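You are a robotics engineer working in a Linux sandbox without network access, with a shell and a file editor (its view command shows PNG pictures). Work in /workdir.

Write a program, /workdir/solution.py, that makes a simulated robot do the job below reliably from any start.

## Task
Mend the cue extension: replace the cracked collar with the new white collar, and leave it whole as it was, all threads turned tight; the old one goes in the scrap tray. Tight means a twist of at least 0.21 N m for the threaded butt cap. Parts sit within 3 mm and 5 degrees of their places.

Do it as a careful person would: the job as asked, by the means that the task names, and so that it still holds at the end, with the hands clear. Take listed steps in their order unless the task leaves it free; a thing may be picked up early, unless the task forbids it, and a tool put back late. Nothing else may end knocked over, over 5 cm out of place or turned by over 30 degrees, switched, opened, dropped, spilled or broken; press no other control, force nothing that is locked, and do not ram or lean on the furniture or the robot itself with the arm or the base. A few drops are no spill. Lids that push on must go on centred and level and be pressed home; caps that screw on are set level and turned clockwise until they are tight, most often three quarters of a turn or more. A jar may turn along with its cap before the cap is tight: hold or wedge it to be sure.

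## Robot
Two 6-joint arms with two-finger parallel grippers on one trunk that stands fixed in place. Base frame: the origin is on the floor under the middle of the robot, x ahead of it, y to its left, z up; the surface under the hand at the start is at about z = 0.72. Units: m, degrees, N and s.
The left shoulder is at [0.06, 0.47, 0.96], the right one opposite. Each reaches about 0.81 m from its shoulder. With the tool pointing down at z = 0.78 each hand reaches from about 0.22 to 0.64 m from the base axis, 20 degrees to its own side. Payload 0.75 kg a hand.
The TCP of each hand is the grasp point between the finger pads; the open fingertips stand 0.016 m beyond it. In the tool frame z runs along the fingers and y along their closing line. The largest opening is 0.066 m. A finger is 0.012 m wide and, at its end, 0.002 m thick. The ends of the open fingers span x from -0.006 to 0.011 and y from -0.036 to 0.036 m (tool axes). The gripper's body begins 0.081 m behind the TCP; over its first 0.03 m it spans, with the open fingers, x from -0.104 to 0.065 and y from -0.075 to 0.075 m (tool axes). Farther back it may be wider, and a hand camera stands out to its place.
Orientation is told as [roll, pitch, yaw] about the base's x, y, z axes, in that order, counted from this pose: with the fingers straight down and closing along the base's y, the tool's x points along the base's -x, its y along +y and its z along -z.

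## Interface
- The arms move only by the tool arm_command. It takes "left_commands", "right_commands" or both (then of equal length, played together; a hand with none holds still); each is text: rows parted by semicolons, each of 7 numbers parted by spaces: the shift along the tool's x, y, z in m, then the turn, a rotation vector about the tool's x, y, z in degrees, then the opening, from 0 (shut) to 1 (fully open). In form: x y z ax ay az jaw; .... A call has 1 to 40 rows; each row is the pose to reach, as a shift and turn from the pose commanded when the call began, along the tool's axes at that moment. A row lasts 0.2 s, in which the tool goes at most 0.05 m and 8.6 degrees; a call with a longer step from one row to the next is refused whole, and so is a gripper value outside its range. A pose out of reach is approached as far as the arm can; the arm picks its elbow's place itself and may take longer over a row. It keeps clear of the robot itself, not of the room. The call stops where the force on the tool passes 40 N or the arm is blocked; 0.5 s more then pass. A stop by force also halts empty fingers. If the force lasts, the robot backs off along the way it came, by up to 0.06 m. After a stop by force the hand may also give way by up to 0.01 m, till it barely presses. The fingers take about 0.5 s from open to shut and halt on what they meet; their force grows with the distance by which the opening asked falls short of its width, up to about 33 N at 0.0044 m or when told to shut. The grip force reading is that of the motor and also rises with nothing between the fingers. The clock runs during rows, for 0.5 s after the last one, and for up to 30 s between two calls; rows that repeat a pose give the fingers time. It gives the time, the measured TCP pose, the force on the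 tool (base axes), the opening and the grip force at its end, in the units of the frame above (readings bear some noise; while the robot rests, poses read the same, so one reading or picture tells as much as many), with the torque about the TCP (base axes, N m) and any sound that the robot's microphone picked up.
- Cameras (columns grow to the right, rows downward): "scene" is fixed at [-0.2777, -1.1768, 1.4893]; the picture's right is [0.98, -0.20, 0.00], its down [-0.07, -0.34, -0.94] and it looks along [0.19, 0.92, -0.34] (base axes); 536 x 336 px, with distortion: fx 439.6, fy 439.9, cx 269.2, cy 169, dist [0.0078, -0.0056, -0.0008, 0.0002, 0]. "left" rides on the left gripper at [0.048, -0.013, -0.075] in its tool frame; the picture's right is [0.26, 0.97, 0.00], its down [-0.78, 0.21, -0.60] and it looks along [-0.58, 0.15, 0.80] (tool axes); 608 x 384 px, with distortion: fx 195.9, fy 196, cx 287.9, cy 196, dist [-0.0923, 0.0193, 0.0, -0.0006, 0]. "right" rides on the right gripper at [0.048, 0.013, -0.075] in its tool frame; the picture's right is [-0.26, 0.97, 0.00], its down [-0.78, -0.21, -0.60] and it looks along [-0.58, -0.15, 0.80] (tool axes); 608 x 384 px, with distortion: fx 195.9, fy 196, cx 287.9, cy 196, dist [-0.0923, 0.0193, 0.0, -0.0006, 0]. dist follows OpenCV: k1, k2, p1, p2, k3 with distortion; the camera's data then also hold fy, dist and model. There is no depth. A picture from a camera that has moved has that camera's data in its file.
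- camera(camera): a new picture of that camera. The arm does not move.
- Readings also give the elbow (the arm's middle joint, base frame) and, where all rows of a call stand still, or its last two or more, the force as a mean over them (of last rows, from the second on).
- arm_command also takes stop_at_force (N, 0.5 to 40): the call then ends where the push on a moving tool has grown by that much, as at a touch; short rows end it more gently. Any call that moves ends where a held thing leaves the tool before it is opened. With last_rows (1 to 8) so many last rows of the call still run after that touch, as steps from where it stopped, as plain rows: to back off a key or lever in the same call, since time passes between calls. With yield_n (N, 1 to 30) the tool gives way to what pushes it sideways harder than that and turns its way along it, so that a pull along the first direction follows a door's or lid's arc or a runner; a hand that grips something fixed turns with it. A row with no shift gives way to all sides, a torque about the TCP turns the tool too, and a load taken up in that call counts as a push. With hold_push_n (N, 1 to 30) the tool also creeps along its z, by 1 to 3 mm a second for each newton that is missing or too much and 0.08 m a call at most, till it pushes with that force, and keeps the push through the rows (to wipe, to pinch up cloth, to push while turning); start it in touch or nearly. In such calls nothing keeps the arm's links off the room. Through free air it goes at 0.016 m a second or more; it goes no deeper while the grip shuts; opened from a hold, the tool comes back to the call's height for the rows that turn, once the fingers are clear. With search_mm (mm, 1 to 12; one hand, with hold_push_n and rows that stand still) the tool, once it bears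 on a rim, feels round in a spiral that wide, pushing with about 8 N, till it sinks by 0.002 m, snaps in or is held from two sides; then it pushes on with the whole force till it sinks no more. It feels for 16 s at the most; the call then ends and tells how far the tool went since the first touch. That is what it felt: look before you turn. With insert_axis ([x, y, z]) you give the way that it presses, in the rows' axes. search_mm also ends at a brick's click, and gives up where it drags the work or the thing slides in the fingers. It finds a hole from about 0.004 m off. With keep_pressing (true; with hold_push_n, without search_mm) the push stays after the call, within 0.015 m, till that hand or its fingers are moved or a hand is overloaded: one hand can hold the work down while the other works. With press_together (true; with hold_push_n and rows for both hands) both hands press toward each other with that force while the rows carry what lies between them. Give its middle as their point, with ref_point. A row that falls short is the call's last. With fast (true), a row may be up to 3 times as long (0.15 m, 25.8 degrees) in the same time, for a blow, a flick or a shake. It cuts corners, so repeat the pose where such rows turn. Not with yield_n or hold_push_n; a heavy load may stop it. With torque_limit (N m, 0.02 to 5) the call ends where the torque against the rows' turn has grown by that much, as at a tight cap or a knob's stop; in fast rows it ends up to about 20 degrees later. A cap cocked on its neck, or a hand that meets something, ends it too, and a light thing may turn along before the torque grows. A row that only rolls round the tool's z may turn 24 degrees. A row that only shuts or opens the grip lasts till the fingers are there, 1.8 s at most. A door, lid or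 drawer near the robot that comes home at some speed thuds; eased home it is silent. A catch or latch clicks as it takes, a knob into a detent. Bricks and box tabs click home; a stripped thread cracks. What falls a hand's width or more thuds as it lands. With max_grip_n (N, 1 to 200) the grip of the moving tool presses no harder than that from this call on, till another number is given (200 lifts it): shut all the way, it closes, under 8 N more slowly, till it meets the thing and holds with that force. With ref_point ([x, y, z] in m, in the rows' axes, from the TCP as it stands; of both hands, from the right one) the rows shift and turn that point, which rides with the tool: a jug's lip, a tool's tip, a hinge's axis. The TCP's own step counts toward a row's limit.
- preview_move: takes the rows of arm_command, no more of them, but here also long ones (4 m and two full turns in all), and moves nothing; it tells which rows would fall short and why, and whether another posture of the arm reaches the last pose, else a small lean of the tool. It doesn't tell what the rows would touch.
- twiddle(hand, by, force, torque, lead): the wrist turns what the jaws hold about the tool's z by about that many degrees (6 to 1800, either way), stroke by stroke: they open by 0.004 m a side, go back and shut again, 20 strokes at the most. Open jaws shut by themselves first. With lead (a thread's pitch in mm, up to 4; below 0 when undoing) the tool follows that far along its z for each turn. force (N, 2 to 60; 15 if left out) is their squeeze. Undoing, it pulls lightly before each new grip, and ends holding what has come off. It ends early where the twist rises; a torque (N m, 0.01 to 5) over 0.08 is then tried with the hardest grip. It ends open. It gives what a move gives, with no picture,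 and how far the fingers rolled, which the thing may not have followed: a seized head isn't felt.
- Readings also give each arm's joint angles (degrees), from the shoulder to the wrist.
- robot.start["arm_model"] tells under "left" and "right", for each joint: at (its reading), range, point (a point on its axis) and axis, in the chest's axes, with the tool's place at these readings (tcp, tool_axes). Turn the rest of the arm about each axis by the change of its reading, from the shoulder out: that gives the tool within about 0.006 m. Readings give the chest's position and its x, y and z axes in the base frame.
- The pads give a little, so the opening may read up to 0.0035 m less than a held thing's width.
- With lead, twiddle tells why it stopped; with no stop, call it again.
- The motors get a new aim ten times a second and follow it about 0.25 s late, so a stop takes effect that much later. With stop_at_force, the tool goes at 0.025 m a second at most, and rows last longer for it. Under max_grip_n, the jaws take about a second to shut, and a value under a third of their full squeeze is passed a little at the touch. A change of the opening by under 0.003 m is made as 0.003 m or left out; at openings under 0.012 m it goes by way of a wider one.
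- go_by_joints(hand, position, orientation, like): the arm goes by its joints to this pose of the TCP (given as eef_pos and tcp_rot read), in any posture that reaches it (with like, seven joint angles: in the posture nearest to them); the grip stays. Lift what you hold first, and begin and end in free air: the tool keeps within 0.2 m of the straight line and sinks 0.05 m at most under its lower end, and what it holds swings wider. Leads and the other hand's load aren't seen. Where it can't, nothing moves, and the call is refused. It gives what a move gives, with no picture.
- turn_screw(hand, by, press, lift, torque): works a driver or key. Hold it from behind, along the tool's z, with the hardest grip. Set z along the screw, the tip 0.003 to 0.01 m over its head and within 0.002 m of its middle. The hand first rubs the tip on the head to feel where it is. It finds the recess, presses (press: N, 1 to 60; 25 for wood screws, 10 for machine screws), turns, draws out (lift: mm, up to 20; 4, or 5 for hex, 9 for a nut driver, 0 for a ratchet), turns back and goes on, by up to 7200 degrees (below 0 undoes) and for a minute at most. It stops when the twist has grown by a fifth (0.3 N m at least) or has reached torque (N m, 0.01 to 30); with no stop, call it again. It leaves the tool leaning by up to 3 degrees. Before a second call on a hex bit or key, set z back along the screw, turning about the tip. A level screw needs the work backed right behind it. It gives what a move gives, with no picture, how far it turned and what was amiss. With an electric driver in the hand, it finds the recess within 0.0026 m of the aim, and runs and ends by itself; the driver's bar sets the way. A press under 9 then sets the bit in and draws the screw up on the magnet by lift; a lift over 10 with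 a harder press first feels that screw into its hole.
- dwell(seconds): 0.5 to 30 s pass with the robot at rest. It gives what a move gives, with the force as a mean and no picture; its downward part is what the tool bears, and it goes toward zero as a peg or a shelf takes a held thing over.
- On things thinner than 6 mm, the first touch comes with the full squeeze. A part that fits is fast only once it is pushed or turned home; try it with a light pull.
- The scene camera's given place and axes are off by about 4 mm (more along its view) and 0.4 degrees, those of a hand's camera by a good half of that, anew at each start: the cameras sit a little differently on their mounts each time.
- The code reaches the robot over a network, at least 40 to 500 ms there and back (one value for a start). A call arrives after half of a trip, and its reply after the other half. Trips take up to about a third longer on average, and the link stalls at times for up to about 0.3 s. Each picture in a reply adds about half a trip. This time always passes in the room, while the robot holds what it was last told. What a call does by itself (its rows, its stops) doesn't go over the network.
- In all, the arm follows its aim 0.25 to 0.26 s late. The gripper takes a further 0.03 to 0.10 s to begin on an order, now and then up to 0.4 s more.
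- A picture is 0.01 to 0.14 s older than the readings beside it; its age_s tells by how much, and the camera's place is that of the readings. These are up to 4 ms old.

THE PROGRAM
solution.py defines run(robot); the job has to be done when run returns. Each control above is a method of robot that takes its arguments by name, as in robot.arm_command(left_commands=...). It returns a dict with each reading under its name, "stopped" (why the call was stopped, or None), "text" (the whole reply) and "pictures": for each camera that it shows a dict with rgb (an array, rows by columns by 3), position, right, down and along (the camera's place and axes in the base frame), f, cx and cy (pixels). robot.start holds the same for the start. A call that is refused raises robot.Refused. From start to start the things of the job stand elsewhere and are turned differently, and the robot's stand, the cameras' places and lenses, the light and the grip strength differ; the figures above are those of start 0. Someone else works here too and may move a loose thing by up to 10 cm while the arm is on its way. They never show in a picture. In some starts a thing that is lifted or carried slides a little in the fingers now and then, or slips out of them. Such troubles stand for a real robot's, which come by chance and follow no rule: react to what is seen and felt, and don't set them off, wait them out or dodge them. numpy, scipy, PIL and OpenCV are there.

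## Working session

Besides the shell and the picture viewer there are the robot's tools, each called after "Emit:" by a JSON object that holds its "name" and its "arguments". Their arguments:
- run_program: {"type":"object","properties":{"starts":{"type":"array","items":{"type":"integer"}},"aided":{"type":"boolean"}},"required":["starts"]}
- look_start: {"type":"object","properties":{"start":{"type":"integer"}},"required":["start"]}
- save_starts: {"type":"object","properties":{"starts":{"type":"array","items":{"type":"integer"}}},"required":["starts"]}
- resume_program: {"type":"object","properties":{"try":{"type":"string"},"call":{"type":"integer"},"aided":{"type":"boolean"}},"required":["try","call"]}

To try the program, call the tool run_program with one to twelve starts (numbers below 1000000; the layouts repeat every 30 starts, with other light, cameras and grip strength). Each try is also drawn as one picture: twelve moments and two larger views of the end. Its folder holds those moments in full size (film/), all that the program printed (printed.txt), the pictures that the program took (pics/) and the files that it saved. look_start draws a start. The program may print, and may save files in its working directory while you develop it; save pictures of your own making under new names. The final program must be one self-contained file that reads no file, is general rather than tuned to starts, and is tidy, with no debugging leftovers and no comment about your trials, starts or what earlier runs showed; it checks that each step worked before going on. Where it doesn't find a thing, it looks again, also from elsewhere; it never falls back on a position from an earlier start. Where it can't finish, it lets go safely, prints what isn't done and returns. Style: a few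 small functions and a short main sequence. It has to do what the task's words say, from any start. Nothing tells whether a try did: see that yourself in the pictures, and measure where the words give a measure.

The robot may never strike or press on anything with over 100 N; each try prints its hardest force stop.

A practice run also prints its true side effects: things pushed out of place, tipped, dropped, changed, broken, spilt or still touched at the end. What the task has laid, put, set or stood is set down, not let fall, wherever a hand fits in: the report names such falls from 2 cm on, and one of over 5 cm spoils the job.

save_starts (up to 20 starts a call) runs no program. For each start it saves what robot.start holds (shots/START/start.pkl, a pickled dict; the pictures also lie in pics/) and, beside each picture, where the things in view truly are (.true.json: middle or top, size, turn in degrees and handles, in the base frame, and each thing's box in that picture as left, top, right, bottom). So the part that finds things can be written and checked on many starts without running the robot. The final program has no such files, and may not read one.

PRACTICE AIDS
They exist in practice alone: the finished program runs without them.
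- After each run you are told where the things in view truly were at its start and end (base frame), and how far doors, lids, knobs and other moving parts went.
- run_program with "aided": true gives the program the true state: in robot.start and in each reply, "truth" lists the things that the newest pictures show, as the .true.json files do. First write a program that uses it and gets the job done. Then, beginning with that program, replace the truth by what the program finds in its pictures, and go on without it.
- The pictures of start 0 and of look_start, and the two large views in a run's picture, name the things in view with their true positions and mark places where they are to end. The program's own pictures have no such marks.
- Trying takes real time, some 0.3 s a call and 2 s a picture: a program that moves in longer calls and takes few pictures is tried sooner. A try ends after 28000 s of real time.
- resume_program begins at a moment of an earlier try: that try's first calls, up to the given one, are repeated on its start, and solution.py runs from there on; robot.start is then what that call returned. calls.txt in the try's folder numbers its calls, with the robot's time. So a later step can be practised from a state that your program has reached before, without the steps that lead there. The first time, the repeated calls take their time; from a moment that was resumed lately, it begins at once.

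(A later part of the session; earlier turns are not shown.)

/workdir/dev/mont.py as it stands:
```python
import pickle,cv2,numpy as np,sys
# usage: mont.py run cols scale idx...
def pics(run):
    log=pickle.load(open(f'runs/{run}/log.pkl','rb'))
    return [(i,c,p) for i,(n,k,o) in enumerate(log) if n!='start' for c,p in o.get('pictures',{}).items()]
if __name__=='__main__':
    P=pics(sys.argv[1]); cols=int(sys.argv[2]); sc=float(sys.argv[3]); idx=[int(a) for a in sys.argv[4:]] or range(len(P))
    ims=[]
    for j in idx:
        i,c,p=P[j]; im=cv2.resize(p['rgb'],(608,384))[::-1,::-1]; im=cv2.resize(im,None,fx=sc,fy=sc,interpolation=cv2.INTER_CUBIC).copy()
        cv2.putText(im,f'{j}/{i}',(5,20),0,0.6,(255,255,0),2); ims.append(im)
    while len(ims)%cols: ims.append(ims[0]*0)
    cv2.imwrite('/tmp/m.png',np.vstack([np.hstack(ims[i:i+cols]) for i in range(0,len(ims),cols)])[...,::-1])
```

View /tmp/m.png

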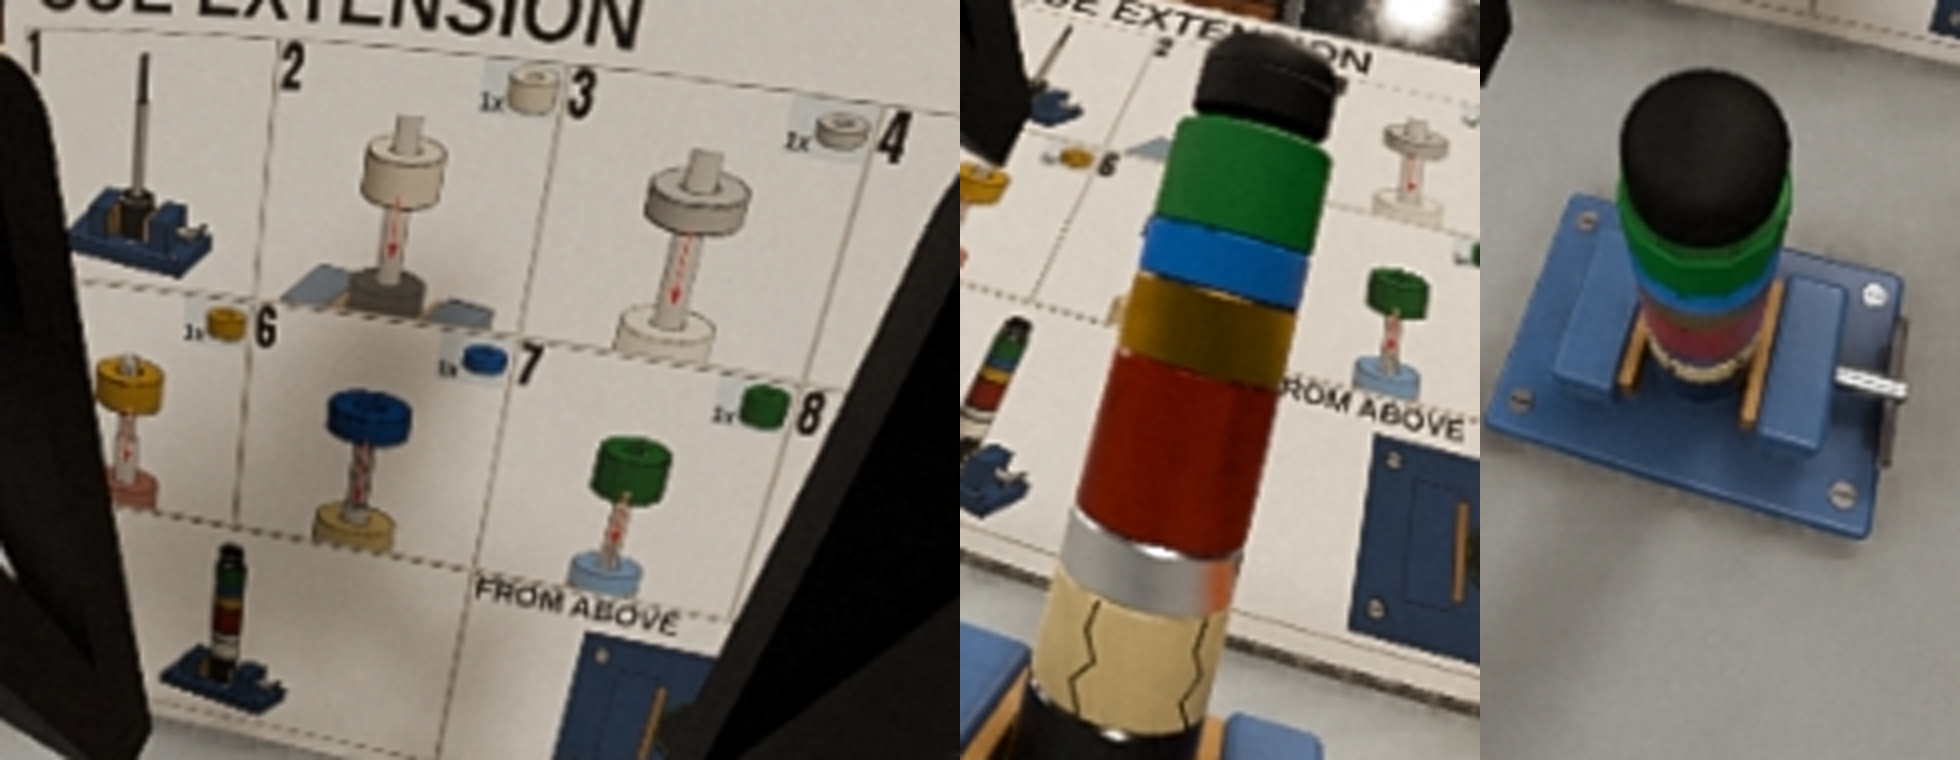

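```bash
cd /workdir; cat > dev/geo.py <<'E'
import numpy as np, cv2, pickle
from scipy.spatial.transform import Rotation as Rot
R0=np.diag([-1.,1,-1])
def rpy(r): return Rot.from_euler('xyz',r,degrees=True).as_matrix()@R0
def camR(p): return np.array([p['right'],p['down'],p['along']]).T
def projc(p,X):
    x=X[...,0]/X[...,2]; y=X[...,1]/X[...,2]; k1,k2,p1,p2,k3=p['dist']; r2=x*x+y*y
    g=1+k1*r2+k2*r2*r2+k3*r2**3
    return np.stack([p['f']*(x*g+2*p1*x*y+p2*(r2+2*x*x))+p['cx'],p['fy']*(y*g+p1*(r2+2*y*y)+2*p2*x*y)+p['cy']],-1)
def proj(p,X,R=None,c=None):
    R=camR(p) if R is None else R; c=p['position'] if c is None else c
    return projc(p,(np.asarray(X)-c)@R)
def circ(c,r,n=48):
    a=np.linspace(0,2*np.pi,n); return np.array(c)+r*np.stack([np.cos(a),np.sin(a),0*a],1)
def load(run): return pickle.load(open(f'/workdir/runs/{run}/log.pkl','rb'))
E
cat > /tmp/a.py <<'E'
import sys; sys.path.insert(0,'dev')
from geo import *
log=load('003_start26')
ims=[]
for i in (11,13,15,19):
    p=log[i][2]['pictures']['left']; o=log[i-1][2]
    Rt=rpy(o['left_tcp_rot']); print(Rt.T@(p['position']-o['left_eef_pos']),(Rt.T@camR(p)).T.round(4).tolist())
    S=3; im=cv2.resize(p['rgb'],None,fx=S,fy=S,interpolation=cv2.INTER_CUBIC)
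    for c,r in [([.415,.06,z],.015) for z in (.765,.783,.793,.821,.835,.845,.865)]+[([.415,.06,.885],.014),([.372,.143,.738],.015)]:
        u=(proj(p,circ(c,r))+.5)*S-.5; cv2.polylines(im,[np.round(u*16).astype(np.int32)],True,(255,0,255),1,cv2.LINE_AA,4)
    ims.append(im[0:660,600:1200][::-1,::-1])
    if i==13: print(log[i][2]['truth'][:3])
cv2.imwrite('/tmp/m.png',np.hstack(ims)[...,::-1])
E
python3 /tmp/a.py
```

```text
[ 0.04850578 -0.01297649 -0.07529568] [[0.2562, 0.9666, -0.0002], [-0.7771, 0.2058, -0.5946], [-0.5748, 0.1525, 0.804]]
[ 0.0480896  -0.01276023 -0.07508593] [[0.255, 0.967, 0.0015], [-0.7743, 0.2051, -0.5986], [-0.5791, 0.1515, 0.801]]
[{'name': 'white collar', 'centre': [0.372, 0.143, 0.729], 'size': [0.032, 0.03, 0.018], 'yaw': 125.0, 'tilt': 0, 'foot_top_z': [0.72, 0.738]}, {'name': 'silver trim ring', 'centre': [0.415, 0.06, 0.788], 'size': [0.032, 0.03, 0.01], 'yaw': -90.0, 'tilt': 0, 'foot_top_z': [0.783, 0.793]}, {'name': 'red wooden sleeve', 'centre': [0.415, 0.06, 0.807], 'size': [0.032, 0.03, 0.028], 'yaw': -90.0, 'tilt': 0, 'foot_top_z': [0.793, 0.821]}]
[ 0.04750546 -0.01257886 -0.07553273] [[0.2547, 0.967, 0.0018], [-0.774, 0.2049, -0.5992], [-0.5799, 0.1513, 0.8005]]
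[ 0.04797176 -0.01237404 -0.07531277] [[0.2553, 0.9669, -0.0], [-0.7754, 0.2048, -0.5974], [-0.5775, 0.1525, 0.802]]
```

View /tmp/m.png

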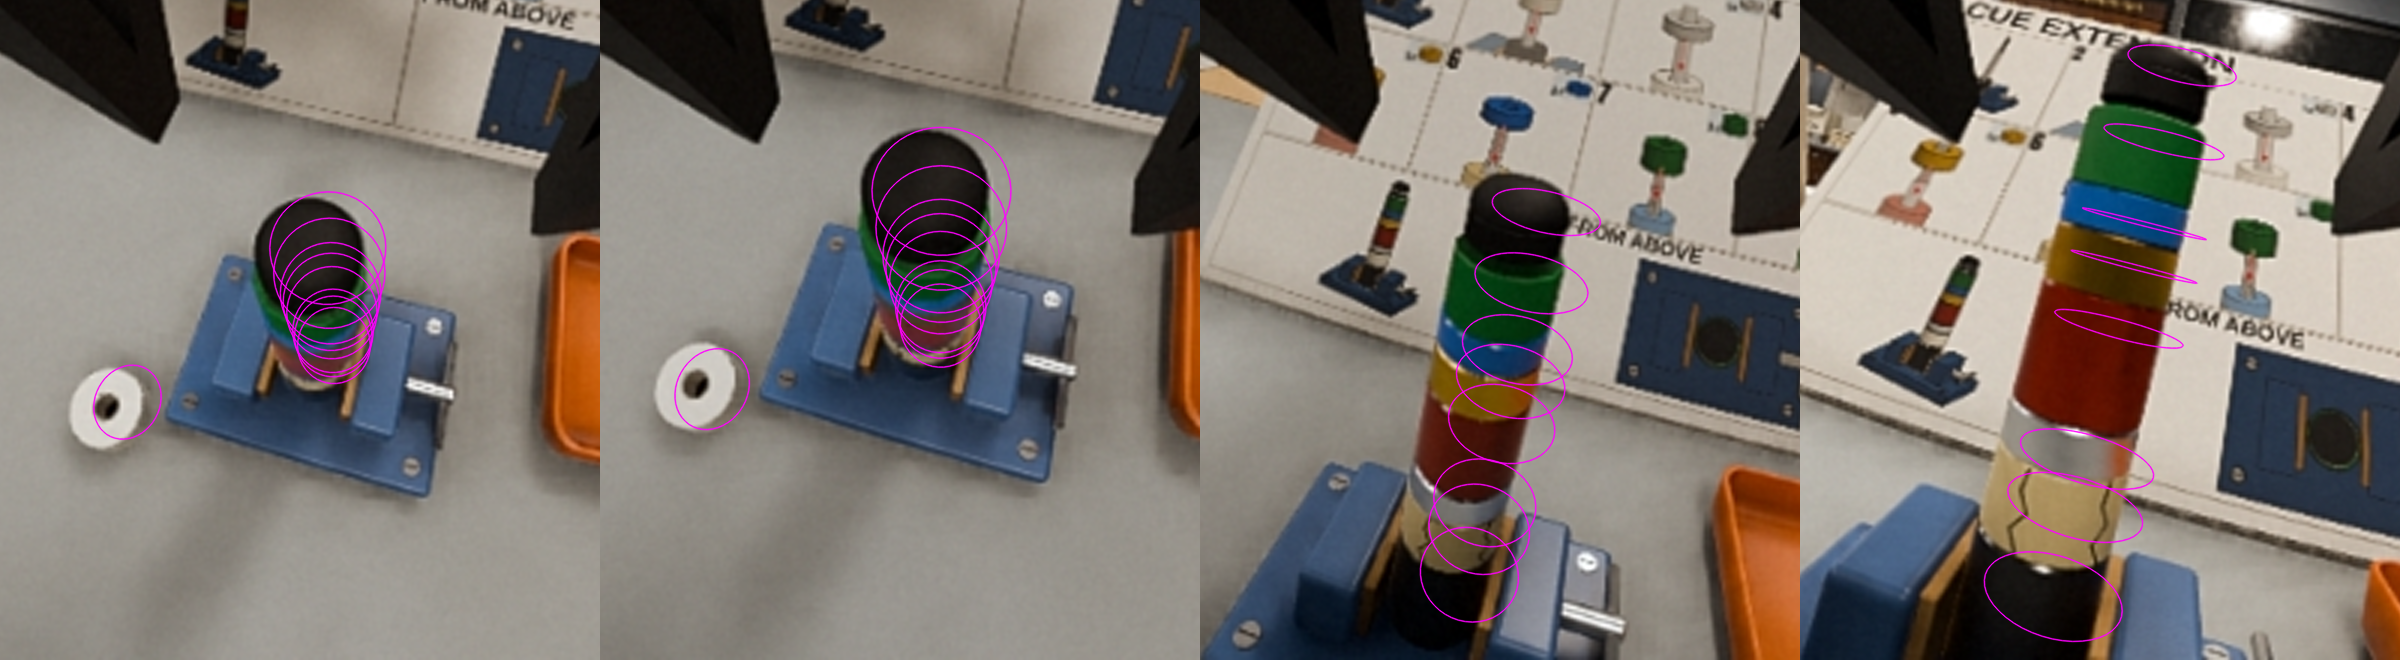

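```bash
cd /workdir; cat > dev/base.py <<'E'
import numpy as np, pickle, cv2
from scipy.spatial.transform import Rotation as Rot
R0=np.diag([-1.,1,-1])
def rpy(r): return Rot.from_euler('xyz',r,degrees=True).as_matrix()@R0
def torpy(R): return Rot.from_matrix(R@R0).as_euler('xyz',degrees=True)
class Log:
    def __init__(s,robot):
        s.r=robot; s.last=robot.start; s.log=[('start',{},robot.start)]
        s.cmd={h:s.pose(h) for h in ('left','right')}
    def __call__(s,name,**k):
        out=getattr(s.r,name)(**k)
        if 'left_eef_pos' in out: s.last=out
        s.log.append((name,k,out)); return out
    def save(s): pickle.dump(s.log,open('log.pkl','wb'))
    def pose(s,h): return np.array(s.last[h+'_eef_pos']),rpy(s.last[h+'_tcp_rot'])
    def jgo(s,h,p,R):
        o=s('go_by_joints',hand=h,position=[float(v) for v in p],orientation=[float(v) for v in torpy(R)],like=s.last[h+'_joint angles']); s.cmd[h]=(np.array(p,float),R); o['cmd']=dict(s.cmd); return o
    def go(s,h,p,R,jaw=1,step=0.03,hold=0,**k):
        p0,Rc=s.cmd[h]
        d=Rc.T@(np.array(p)-p0); w=Rot.from_matrix(Rc.T@R).as_rotvec(degrees=True)
        n=int(max(1,np.ceil(np.linalg.norm(d)/step),np.ceil(np.linalg.norm(w)/7)))
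        rows=';'.join(' '.join('%.6f'%v for v in [*(d*min(i,n)/n),*(w*min(i,n)/n),jaw]) for i in range(1,n+1+hold))
        o=s('arm_command',**{h+'_commands':rows},**k); s.cmd[h]=(np.array(p,float),R); o['cmd']=dict(s.cmd)
        return o
E
cat dev/base.py > solution.py; cat >> solution.py <<'E'
def run(robot):
    L=Log(robot); rng=np.random.default_rng(0)
    try:
        o=L.jgo('right',[0.28,-0.3,1.05],rpy([0,0,0]))
        print(o['text'][-300:])
        o=L.jgo('left',[0.38,0.12,1.0],rpy([0,0,0])); print(o['left_eef_pos'],o['left_tcp_rot'])
        print(L('preview_move',left_commands='0 0 0 0 0 0 1; -0.2 -0.1 0 0 0 0 1')['text'])
        S=np.array([.415,.06,0])
        for i in range(36):
            yaw=-49+rng.uniform(-60,60); pitch=rng.choice([0,0,-15,-30]); 
            d=np.array([np.cos(np.radians(-49)),np.sin(np.radians(-49)),0])
            p=S+[*rng.uniform(-.03,.03,2),rng.uniform(.92,.95)]-d*0.01
            R=Rot.from_euler('z',-49,degrees=True).as_matrix()@rpy([0,pitch,0])@Rot.from_euler('z',-(yaw+49),degrees=True).as_matrix()
            o=L.go('left',p,R,hold=2); L('camera',camera='left')
            if i%6==0:
                for k in range(3):
                    p=p+rng.uniform(-.004,.004,3); o=L.go('left',p,R,hold=2); L('camera',camera='left')
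        L.go('left',[.36,.03,1.0],rpy([0,0,0]))
        L.go('right',[.36,-.13,1.02],rpy([0,-55,90])); L('camera',camera='right')
        L.go('left',[.36,.03,1.0],rpy([0,0,-90])); L('camera',camera='right')
        for j in (0.5,0.25,0):
            L.go('left',[.36,.03,1.0],rpy([0,0,-90]),jaw=j,hold=3); L('camera',camera='left')
        L('camera',camera='right')
    finally: L.save()
E
```

```text
(no output)
```

Emit:
{"name": "run_program", "arguments": {"starts": [26]}}

```text
start 26: the program ran to its end; ended at 126 s after 123 calls; force stops 0; side effects: none; picture: runs/004_start26/film.png
truly, at the start (base frame, m): white collar middle [0.372, 0.143, 0.729], turned 125.0 degrees; silver trim ring middle [0.415, 0.06, 0.788], turned -90.0 degrees; red wooden sleeve middle [0.415, 0.06, 0.807], turned -90.0 degrees; brass balance weight middle [0.415, 0.06, 0.828], turned -90.0 degrees; blue inlay ring middle [0.415, 0.06, 0.84], turned -90.0 degrees; threaded butt cap middle [0.415, 0.06, 0.855], turned -90.0 degrees; push-on bumper middle [0.415, 0.06, 0.876], turned -90.0 degrees; cracked collar middle [0.415, 0.06, 0.774], turned -90.0 degrees; scrap tray top [0.455, -0.1, 0.724], turned -90.0 degrees; orange scrap tray middle [0.455, -0.1, 0.732], turned -90.0 degrees; red tape gun middle [0.364, 0.465, 0.749], turned 0.0 degrees; cue extension leaflet middle [0.645, 0.052, 0.853], turned -90.0 degrees
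truly, at the end (base frame, m): white collar middle [0.372, 0.143, 0.729], turned 125.0 degrees; silver trim ring middle [0.415, 0.06, 0.788], turned -90.0 degrees; red wooden sleeve middle [0.415, 0.06, 0.807], turned -90.0 degrees; brass balance weight middle [0.415, 0.06, 0.828], turned -90.0 degrees; blue inlay ring middle [0.415, 0.06, 0.84], turned -90.0 degrees; threaded butt cap middle [0.415, 0.06, 0.855], turned -90.0 degrees; push-on bumper middle [0.415, 0.06, 0.876], turned -90.0 degrees; cracked collar middle [0.415, 0.06, 0.774], turned -90.0 degrees; scrap tray top [0.455, -0.1, 0.724], turned -90.0 degrees; orange scrap tray middle [0.455, -0.1, 0.732], turned -90.0 degrees; cue extension leaflet middle [0.645, 0.052, 0.853], turned -90.0 degrees
3]
right_wrist_torque: [-0.21, 0.17, -0.01]
right_gripper_width: 0.0659
right_gripper_force: 0.1
right_joint angles: [37.9, -14.3, 0.0, 108.3, -0.2, 87.1, 37.7]
right_elbow: [0.047, -0.48, 1.2651]
chest position: [-0.0, -0.0001, 0.9601]
chest axes: [[1.0, 0.0, 0.0], [0.0, 1.0, 0.0], [0.0, 0.0, 1.0]]
[0.3767, 0.123, 0.9934] [0.9, 0.7, -0.4]
left hand would fall short: row 2 (row 2: the arm is stretched; short by 0.136 m and 0.0 degrees; no clear posture reaches the last pose from here)
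```

```bash
ls /workdir/runs
```

```text
003_start26
004_start26
```

```bash
cd /workdir; python3 dev/mont.py 004_start26 3 1 0 5 10 54 55 59 56 57 58; cat > /tmp/a.py <<'E'
import sys; sys.path.insert(0,'dev')
from geo import *
log=load('004_start26')
np.set_printoptions(precision=1,suppress=True,linewidth=200)
for n,k,o in log[4:50]:
    if 'cmd' in o:
        p,R=o['cmd']['left']; print((o['left_eef_pos']-p)*1000,Rot.from_matrix(rpy(o['left_tcp_rot'])@R.T).as_rotvec(degrees=True),o['left_joint angles'],o['left_ft_force'],o['left_wrist_torque'])
for n,k,o in log[-8:]:
    if 'cmd' in o: print(o['left_gripper_width'],o['left_gripper_force'])
E
python3 /tmp/a.py
```

```text
[ 0.2  2.3 -7. ] [0.7 0.5 0.4] [53.7, 28.3, 0.0, 74.2, -1.4, 63.5, 21.9] [2.4, -3.7, 3.0] [0.25, 0.11, 0.01]
[-2.8  2.2 -8.7] [0.8 0.7 0.1] [53.6, 28.3, 0.0, 74.2, -1.3, 63.7, 21.5] [-6.5, 9.6, -1.4] [-0.17, -0.21, -0.01]
[ -1.8   0.1 -11.4] [0.9 0.6 0.1] [53.4, 28.3, 0.0, 74.1, -1.2, 63.7, 21.2] [1.9, -3.3, -0.6] [-0.11, -0.19, -0.04]
[ -1.3   1.6 -17.3] [1.7 1.3 0.1] [53.4, 28.3, 0.0, 75.9, -1.2, 62.9, 21.2] [8.1, -10.9, 0.3] [0.22, 0.13, -0.02]
[-1.7  1.7 -6. ] [ 0.7  0.6 -0.3] [49.2, 31.8, 0.0, 68.4, 0.0, 80.7, 27.5] [-4.9, 5.4, -0.4] [-0.06, -0.2, -0.04]
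[-0.4  4.  -6.3] [0.7 0.5 0.3] [52.8, 38.4, 0.0, 56.4, 0.0, 86.2, -20.0] [-8.1, 12.6, -1.4] [-0.14, -0.24, 0.03]
[-2.8  2.5 -8. ] [ 0.8  0.7 -0.4] [49.1, 41.2, 0.0, 49.8, 0.1, 90.1, 17.3] [-10.0, 11.4, -2.2] [-0.13, -0.23, -0.02]
[ -3.2   0.2 -20.4] [ 1.8  1.7 -0.2] [47.8, 40.1, 0.0, 57.5, 0.1, 84.8, 56.2] [12.9, -14.4, 0.1] [0.22, 0.13, -0.04]
[ -2.3   1.7 -20. ] [1.9 1.6 0.2] [48.0, 30.9, 0.0, 75.2, 0.2, 61.4, -44.8] [10.0, -12.0, -1.5] [0.24, 0.13, -0.01]
[-3.6  1.8 -7.7] [ 0.8  0.6 -0.2] [47.7, 32.2, 0.0, 69.2, 0.4, 64.7, -3.5] [-6.2, 5.5, -0.4] [0.04, -0.1, -0.06]
[-2.1  0.7 -7.3] [ 0.7  0.6 -0.3] [47.7, 32.2, 0.0, 69.4, 0.4, 64.5, -3.4] [2.5, -2.6, 2.8] [0.24, 0.11, -0.05]
[ -1.    0.9 -10.5] [1.  0.9 0. ] [47.4, 32.2, 0.0, 70.4, 0.5, 63.8, -3.4] [3.9, -4.8, 1.8] [0.26, 0.13, 0.0]
[-1.   3.1 -9.6] [0.8 0.7 0. ] [47.4, 32.2, 0.0, 69.7, 0.5, 64.3, -3.4] [-7.6, 8.8, -2.3] [-0.16, -0.16, -0.01]
[ -0.7   3.  -16. ] [1.6 1.6 0.1] [48.5, 17.5, 0.0, 101.5, 0.8, 33.3, 33.4] [6.8, -7.3, -1.8] [0.14, 0.23, 0.03]
[-1.4  4.4 -7.2] [0.7 0.6 0.6] [47.8, 24.7, 0.0, 83.5, 0.2, 57.8, -20.4] [-7.4, 7.3, -1.5] [-0.27, -0.08, 0.07]
[-1.3  3.4 -8.6] [0.8 0.7 0.5] [50.7, 41.7, 0.0, 54.1, 0.0, 85.2, -51.7] [-9.8, 11.4, -2.2] [-0.19, -0.1, 0.03]
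[  0.    3.4 -19.8] [ 1.5  1.6 -0.1] [49.3, 23.9, 0.0, 86.6, 0.2, 41.7, 9.7] [9.7, -9.8, -2.0] [0.14, 0.22, 0.02]
[-1.6  3.7 -6.7] [0.5 0.7 0.4] [50.4, 32.9, 0.0, 64.5, 0.2, 83.4, -14.5] [-8.4, 10.9, -2.3] [-0.24, -0.1, 0.01]
[-2.8  2.5 -7.9] [ 0.7  0.6 -0.5] [49.5, 39.3, 0.0, 55.3, -0.1, 86.3, -7.3] [-9.6, 11.4, -2.3] [-0.23, -0.09, -0.04]
[-2.5  2.  -7.6] [ 0.6  0.7 -0.1] [48.9, 39.4, 0.0, 55.0, 0.0, 86.4, -7.4] [-7.1, 7.7, -0.7] [-0.02, -0.19, -0.01]
[-2.8  1.3 -7.3] [ 0.6  0.6 -0. ] [48.8, 39.9, 0.0, 54.2, 0.1, 86.8, -7.5] [-9.8, 11.2, -2.4] [-0.14, -0.24, 0.05]
[-3.2  1.  -7.9] [ 0.6  0.6 -0.1] [48.7, 40.3, 0.0, 53.1, 0.1, 87.4, -7.6] [-9.8, 11.1, -2.5] [-0.13, -0.22, 0.01]
[ -1.3   1.9 -20.3] [1.6 1.6 0.1] [48.5, 27.1, 0.0, 82.7, 0.5, 42.5, 24.7] [9.5, -10.4, -1.4] [0.15, 0.25, 0.03]
0.033 0.1
0.017 0.1
0.0 25.7
```

View /tmp/m.png

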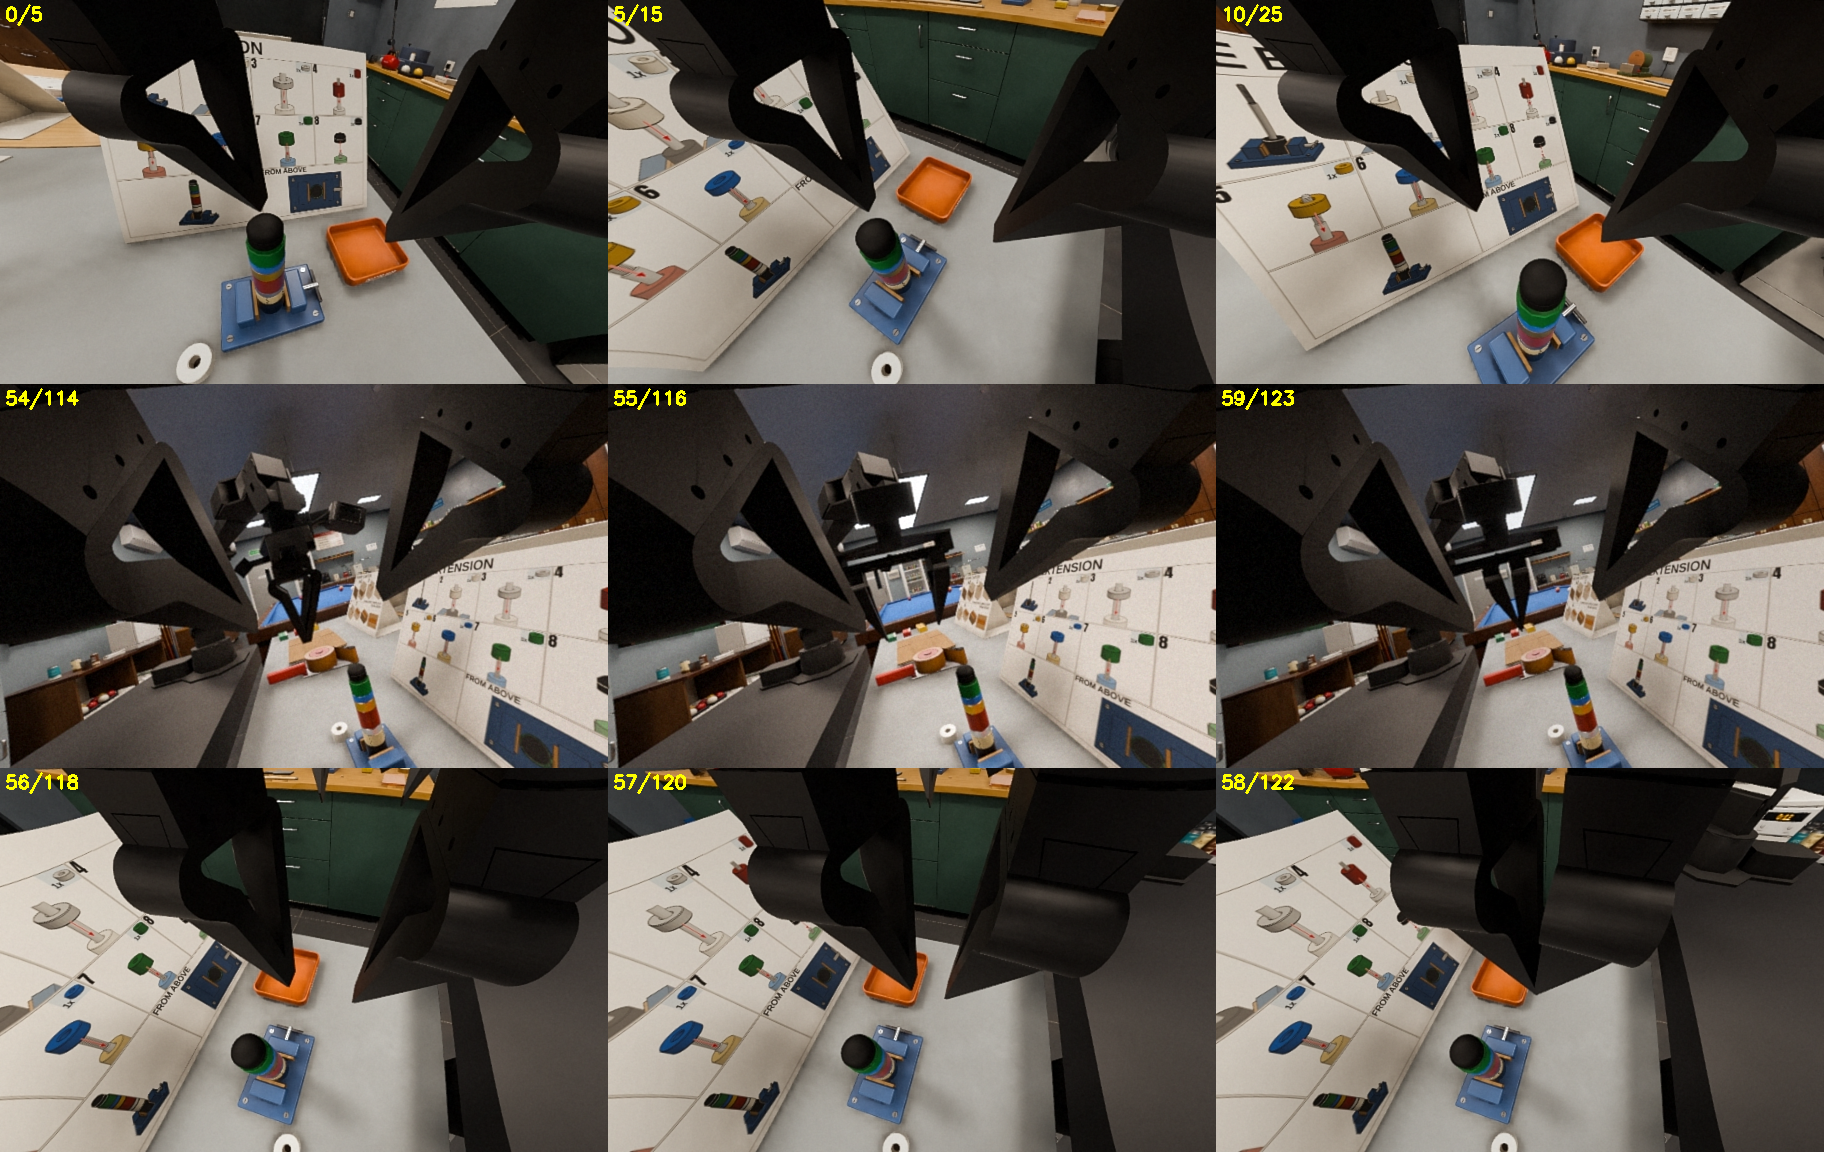

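```bash
cd /workdir; cat > /tmp/a.py <<'E'
import sys; sys.path.insert(0,'dev')
from mont import *
P=pics('004_start26')
def crop(j,x0,y0,w,h,s,g=1): return (255*(cv2.resize(P[j][2]['rgb'][::-1,::-1][y0:y0+h,x0:x0+w],None,fx=s,fy=s,interpolation=cv2.INTER_CUBIC)/255.)**g).astype(np.uint8)
a=crop(54,220,60,160,210,4,.5); b=crop(0,210,200,130,168,5); c=crop(5,230,200,130,168,5)
cv2.imwrite('/tmp/m.png',np.hstack([a,b,c])[...,::-1])
E
python3 /tmp/a.py
```

```text
(no output)
```

View /tmp/m.png

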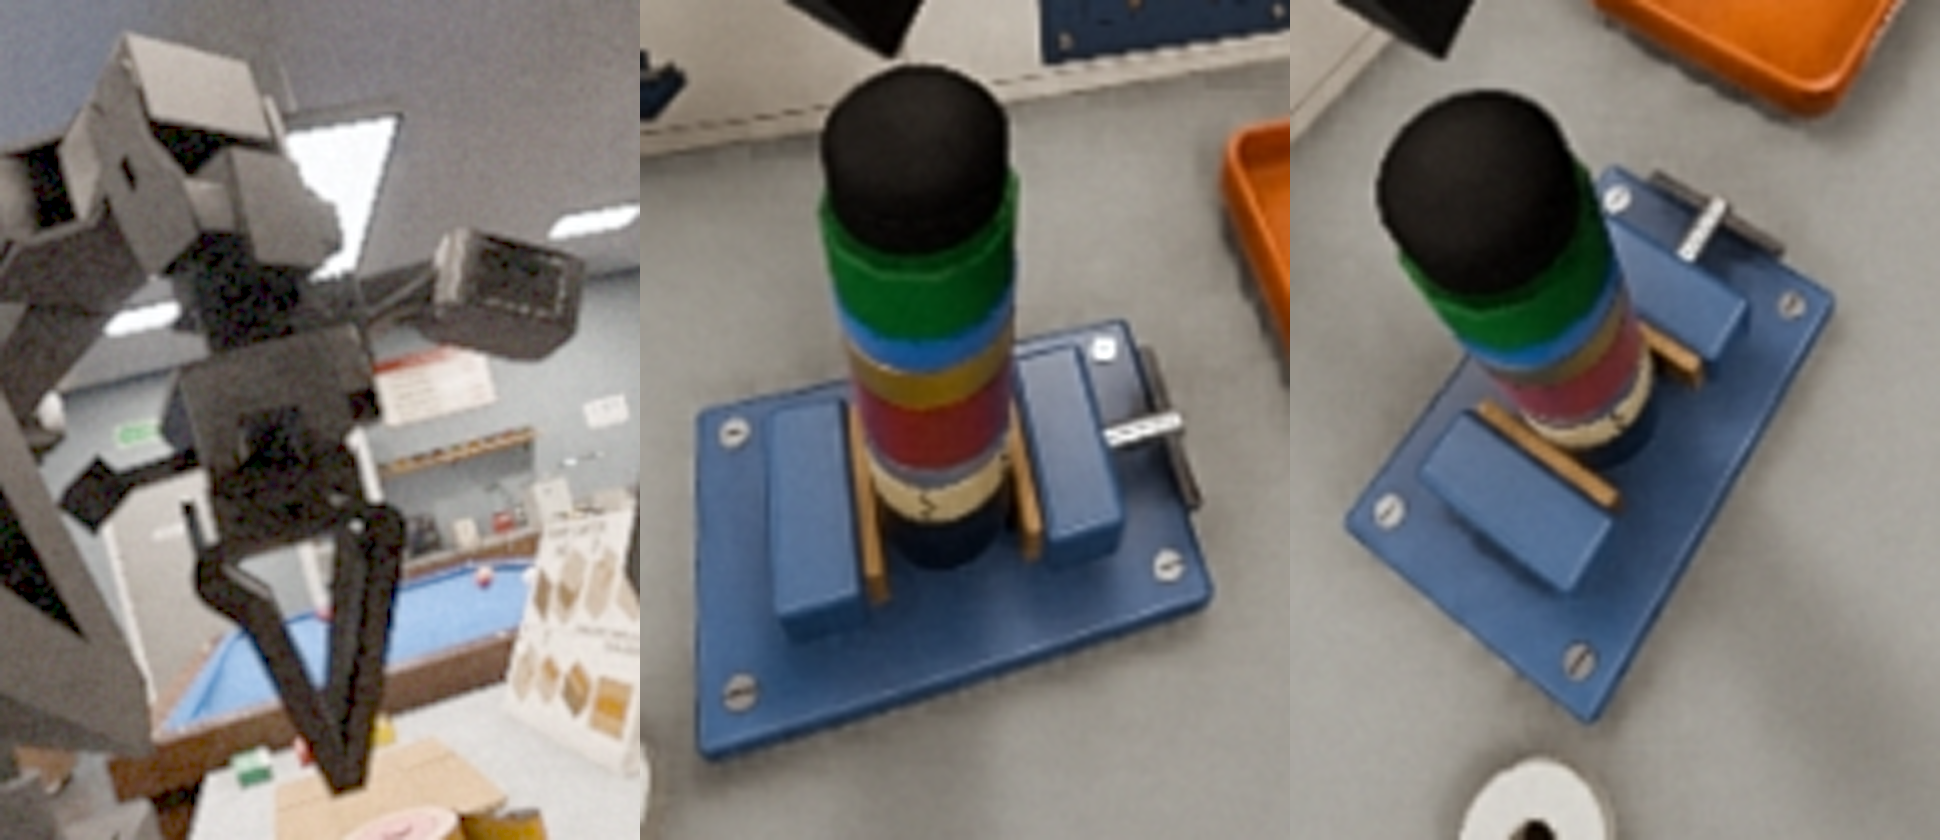

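```bash
cd /workdir; cat > /tmp/a.py <<'E'
import sys; sys.path.insert(0,'dev')
from mont import *
from geo import *
from scipy.optimize import least_squares
P=pics('004_start26')
def uv(X,Y,x0,y0,off): return [607-(x0+(X-off+.5)/5-.5),383-(y0+(Y+.5)/5-.5)]
o0=[(734,432),(739,692),(1168,566),(1103,348),(772,410),(778,615),(860,593),(843,402),(1040,540),(1120,517),(697,412),(700,750),(1210,590),(1122,320),(915,135),(878,572),(1032,532)]
o5=[(1389,511),(1579,661),(1791,305),(1615,197),(1420,470),(1572,592),(1613,523),(1466,410),(1713,362),(1745,302),(1346,520),(1592,718),(1833,297),(1612,165),(1466,170),(1617,496),(1699,368)]
U=[np.array([uv(*a,210,200,640) for a in o0]),np.array([uv(*a,230,200,1290) for a in o5])]
def model(q):
    sx,sy,H,jx,j0,j1,jH,bx,by,pH,py,px=q
    return np.array([(sx,sy,H),(-sx,sy,H),(-sx,-sy,H),(sx,-sy,H),(jx,j1,jH),(-jx,j1,jH),(-jx,j0,jH),(jx,j0,jH),(-jx,-j0,jH),(-jx,-j1,jH),(bx,by,H),(-bx,by,H),(-bx,-by,H),(bx,-by,H),(0,0,165),(-px,py,pH),(-px,-py,pH)])/1000+[.415,.06,.72]
def res(x):
    r=[]
    for k,j in enumerate((0,5)):
        p=P[j][2]; d=x[12+6*k:18+6*k]
        R=Rot.from_rotvec(d[:3]/57.3).as_matrix()@camR(p)
        r+=list((proj(p,model(x[:12]),R,p['position']+d[3:]/1000)-U[k]).ravel()/.5); r+=list(d[:3]/3)+list(d[3:]/6)
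    r+=list((x[12:18]-x[18:24])/[1,1,1,2,2,2])
    return np.array(r)
s=least_squares(res,[30,45,10,25,18,35,40,40,55,40,17,25]+[0]*12)
np.set_printoptions(precision=1,suppress=True,linewidth=200)
print(s.x,np.std(s.fun))
E
python3 /tmp/a.py
```

```text
[28.7 47.6 26.6 21.6 19.9 36.2 46.3 36.6 55.3 52.3 16.1 20.7 -1.3 -2.1 -0.5 -2.5 -1.3  0.3 -1.5 -2.3 -0.5 -2.9 -1.7 -0.9] 0.7252580663962102
```

```bash
cd /workdir; cat > dev/vfit.py <<'E'
import sys; sys.path.insert(0,'/workdir/dev')
from geo import *
from scipy.optimize import least_squares
from scipy.ndimage import map_coordinates, gaussian_filter1d
np.set_printoptions(precision=2,suppress=True,linewidth=200)
def box_edges(lo,hi,eye,n=8):
    lo,hi=np.array(lo,float),np.array(hi,float); out=[]
    for a in range(3):
        b,c=[k for k in range(3) if k!=a]
        for sb in (0,1):
            for sc in (0,1):
                X=np.zeros((n,3)); X[:,a]=lo[a]+(hi[a]-lo[a])*np.linspace(.12,.88,n); X[:,b]=(lo,hi)[sb][b]; X[:,c]=(lo,hi)[sc][c]
                fb=(eye[b]-X[0,b])*(2*sb-1)>0; fc=(eye[c]-X[0,c])*(2*sc-1)>0
                T=np.zeros((n,3)); T[:,a]=1
                out.append((X,T,np.full(n,(fb or fc) and a<2)))
    return out
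def cyl_edges(c,r,z0,z1,eye,n=24,top=True,bottom=True,side=True):
    a=np.arange(n)*2*np.pi/n; u=np.stack([np.cos(a),np.sin(a),0*a],1); t=np.stack([-np.sin(a),np.cos(a),0*a],1)
    d=eye[:2]-c; D=np.linalg.norm(d); front=u[:,:2]@d>r
    out=[]
    if top: out.append((u*r+[*c,z1],t,np.ones(n,bool)))
    if bottom: out.append((u*r+[*c,z0],t,front))
    if side:
        for s in (-1,1):
            b=np.arctan2(d[1],d[0])+s*np.arccos(min(r/D,1)); z=np.linspace(z0+.2*(z1-z0),z1-.2*(z1-z0),4)
            out.append((np.stack([c[0]+r*np.cos(b)+0*z,c[1]+r*np.sin(b)+0*z,z],1),np.tile([0,0,1.],(4,1)),np.full(4,D>r*1.3)))
    return out
def hit_box(X,eye,lo,hi):
    d=eye-X; a=(np.array(lo)-X)/d; b=(np.array(hi)-X)/d
    t0=np.minimum(a,b).max(1); t1=np.maximum(a,b).min(1)
    return (t1>np.maximum(t0,0.008))&(t0<1)
def hit_cyl(X,eye,c,r,z0,z1):
    d=eye-X; ta=(z0-X[:,2])/d[:,2]; tb=(z1-X[:,2])/d[:,2]; t0=np.maximum(np.minimum(ta,tb),.004); t1=np.minimum(np.maximum(ta,tb),1)
    q=X[:,:2]-c; t=np.clip(-(q*d[:,:2]).sum(1)/(d[:,:2]**2).sum(1),t0,t1)
    return (t1>t0)&(np.linalg.norm(q+t[:,None]*d[:,:2],axis=1)<r)
def measure(img,u,n,rng):
    s=np.arange(-rng-2,rng+2.01,.5); t=np.stack([-n[:,1],n[:,0]],1)
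    prof=0
    for k in (-1,0,1):
        P=u[:,None]+s[None,:,None]*n[:,None]+k*.7*t[:,None]
        prof=prof+cv2.remap(img,P[...,0].astype('f4'),P[...,1].astype('f4'),cv2.INTER_CUBIC)/3
    g=np.linalg.norm(gaussian_filter1d(prof,1.0,axis=1,order=1),axis=2)*2
    i=g[:,4:-4].argmax(1)+4; r=np.arange(len(u)); a,b,c=g[r,i-1],g[r,i],g[r,i+1]
    ok=(b>=a)&(b>=c)&(b>5)
    return s[i]+.25*(a-c)/np.minimum(a-2*b+c,-1e-6),ok*np.clip(b/20,0,1)
NAMES='sx sy sr H bx by jx j0 j1 jH r rb wr wh'.split()
def model(q,eye,white):
    sx,sy,sr,H,bx,by,jx,j0,j1,jH,r,rb,wr,wh=q; E=[]; O=np.zeros(2)
    E+=box_edges([-bx,-by,0],[bx,by,H],eye,14)
    for s in (1,-1):
        E+=[(X,T,v&(X[:,2]>H+1)) for X,T,v in box_edges([-jx,min(s*j0,s*j1),H],[jx,max(s*j0,s*j1),jH],eye,5)]
        for t in (1,-1): E+=cyl_edges(np.array([s*sx,t*sy]),sr,H,H+.3,eye,8,bottom=False,side=False)
    zs=[45,63,73,101,115,125]
    for a,b in zip(zs,zs[1:]): E+=cyl_edges(O,r,a,b,eye,top=False)
    E+=cyl_edges(O,r,125,145,eye,top=False,side=False)
    E+=cyl_edges(O,rb,147,158,eye,top=False,bottom=False)
    E+=cyl_edges(white,wr,0,18,eye,bottom=False,side=False)+cyl_edges(white,wh,0,18,eye,10,bottom=False,side=False)
    X,T,V=[np.concatenate(a) for a in zip(*E)]
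    return X,T,V
def visible(q,X,eye):
    sx,sy,sr,H,bx,by,jx,j0,j1,jH,r,rb,wr,wh=q; O=np.zeros(2)
    h=hit_box(X,eye,[-jx,15,0],[jx,j1,jH])&(X[:,2]<jH-1)|hit_box(X,eye,[-jx,-j1,0],[jx,-15,jH])&(X[:,2]<jH-1)
    far=np.linalg.norm(X[:,:2],axis=1)>17
    h|=hit_cyl(X,eye,O,18,0,165)&far|hit_cyl(X,eye,O,r-.3,0,160)&~far
    h|=hit_box(X,eye,[-26,-68,20],[26,-55,38])|hit_box(X,eye,[-6,-68,20],[6,-35,38])
    return ~h
def campose(p,d,S):
    return Rot.from_rotvec(d[:3]/57.3).as_matrix()@camR(p),(p['position']-S)*1000+d[3:]
if __name__=='__main__':
    from mont import pics
    P=[p for _,_,p in pics('004_start26')[:54]]; S=np.array([.415,.06,.72]); white=np.array([-43.,83])
    q=np.array([31,51,4,12,40,60,22.5,20,37,42,15.2,14,15.2,5.]); D=np.tile([-1.4,-2.2,-.5,-2.7,-1.5,0.],(len(P),1))
    imgs=[p['rgb'].astype('f4') for p in P]
    for it,rng in enumerate([4,4,3,3,2,2,1.5,1.5,1.5]):
        A=np.diag(np.full(len(q),1e-3)); b=np.zeros(len(q)); back=[]; allr=[]
        for k,p in enumerate(P):
            def f(q,d):
                R,c=campose(p,d,S); X,T,V=model(q,c,white); return proj(p,X,R,c)
            R,c=campose(p,D[k],S); X,T,V=model(q,c,white); u=proj(p,X,R,c); t=proj(p,X+T*.1,R,c)-u; t/=np.linalg.norm(t,axis=1)[:,None]; n=np.stack([-t[:,1],t[:,0]],1)
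            V&=visible(q,X,c)&(u[:,1]>5)&(u[:,1]<175)
            m,w=measure(imgs[k],u,n,rng); w=w*V/(1+(m/(rng/3))**2); allr+=list(m[w>.2])
            Jq=np.stack([((f(q+e*.01,D[k])-u)*n).sum(1)/.01 for e in np.eye(len(q))],1); Jd=np.stack([((f(q,D[k]+e*.01)-u)*n).sum(1)/.01 for e in np.eye(6)],1)
            pr=np.diag([1,1,1,.1,.1,.1])*(3 if it<3 else .1)
            Hd=Jd.T@(w[:,None]*Jd)+pr; Hq=Jd.T@(w[:,None]*Jq); gd=Jd.T@(w*m)+pr@(np.median(D,0)-D[k]); Hi=np.linalg.inv(Hd)
            A+=Jq.T@(w[:,None]*Jq)-Hq.T@Hi@Hq; b+=Jq.T@(w*m)-Hq.T@Hi@gd; back.append((Hi,gd,Hq))
        dq=np.linalg.solve(A,b); q=q+dq
        for k,(Hi,gd,Hq) in enumerate(back): D[k]+=Hi@(gd-Hq@dq)
        print(np.std(allr),len(allr),q)
    print(NAMES); print(np.median(D,0),D.std(0)); pickle.dump((q,D),open('/tmp/vfit.pkl','wb'))
    ims=[]
    for k in (0,5,12,20):
        p=P[k]; R,c=campose(p,D[k],S); X,T,V=model(q,c,white); V&=visible(q,X,c); u=proj(p,X[V],R,c)
        o=proj(p,[0,0,60],R,c).astype(int); x0=o[0]-60; y0=max(o[1]-80,0)
        im=cv2.resize(p['rgb'][y0:y0+170,x0:x0+120],None,fx=4,fy=4,interpolation=cv2.INTER_CUBIC)
        for a in (u-[x0,y0]+.5)*4-.5: cv2.circle(im,tuple(np.round(a*16).astype(int).tolist()),16,(255,0,255),-1,cv2.LINE_AA,4)
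        ims.append(im[::-1,::-1])
    cv2.imwrite('/tmp/m.png',np.hstack(ims)[...,::-1])
E
time python3 dev/vfit.py
```

```text
1.3931710752838897 7137 [31.39 51.46  4.01 13.38 39.17 59.35 21.98 19.66 37.51 43.97 15.31 14.   15.35  4.32]
1.276926821002875 7932 [31.89 51.79  4.11 14.13 38.95 59.29 21.97 19.24 37.86 43.86 15.43 14.   15.66  4.19]
0.9359423220917781 7835 [32.3  52.1   4.23 13.68 39.07 59.54 22.01 19.2  38.13 42.96 15.5  14.   15.96  4.52]
0.9060404830512382 8004 [32.81 52.32  4.34 12.45 39.22 59.79 22.06 19.18 38.33 41.65 15.5  14.   16.12  4.84]
0.6211732578600193 7727 [33.06 52.41  4.4  10.93 39.37 59.96 22.02 19.38 38.42 40.27 15.44 14.   16.15  5.05]
0.6010712203714825 7947 [33.34 52.51  4.47  9.23 39.48 60.13 22.02 19.49 38.49 38.85 15.38 14.   16.12  5.13]
0.45907897896464656 7695 [33.56 52.61  4.55  7.98 39.58 60.26 22.03 19.53 38.54 37.81 15.34 14.   16.08  5.16]
0.4483851049649597 7836 [33.73 52.72  4.62  7.02 39.65 60.37 22.05 19.55 38.57 36.96 15.31 14.   16.04  5.18]
0.44224601157974336 7949 [33.87 52.83  4.68  6.27 39.69 60.45 22.06 19.55 38.57 36.32 15.28 14.   16.02  5.19]
['sx', 'sy', 'sr', 'H', 'bx', 'by', 'jx', 'j0', 'j1', 'jH', 'r', 'rb', 'wr', 'wh']
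[-0.95 -0.9  -0.05  0.89 -2.96 -0.52] [0.5  1.01 0.6  3.17 1.93 3.26]
real	0m12.183s
user	0m11.938s
sys	0m0.273s
```

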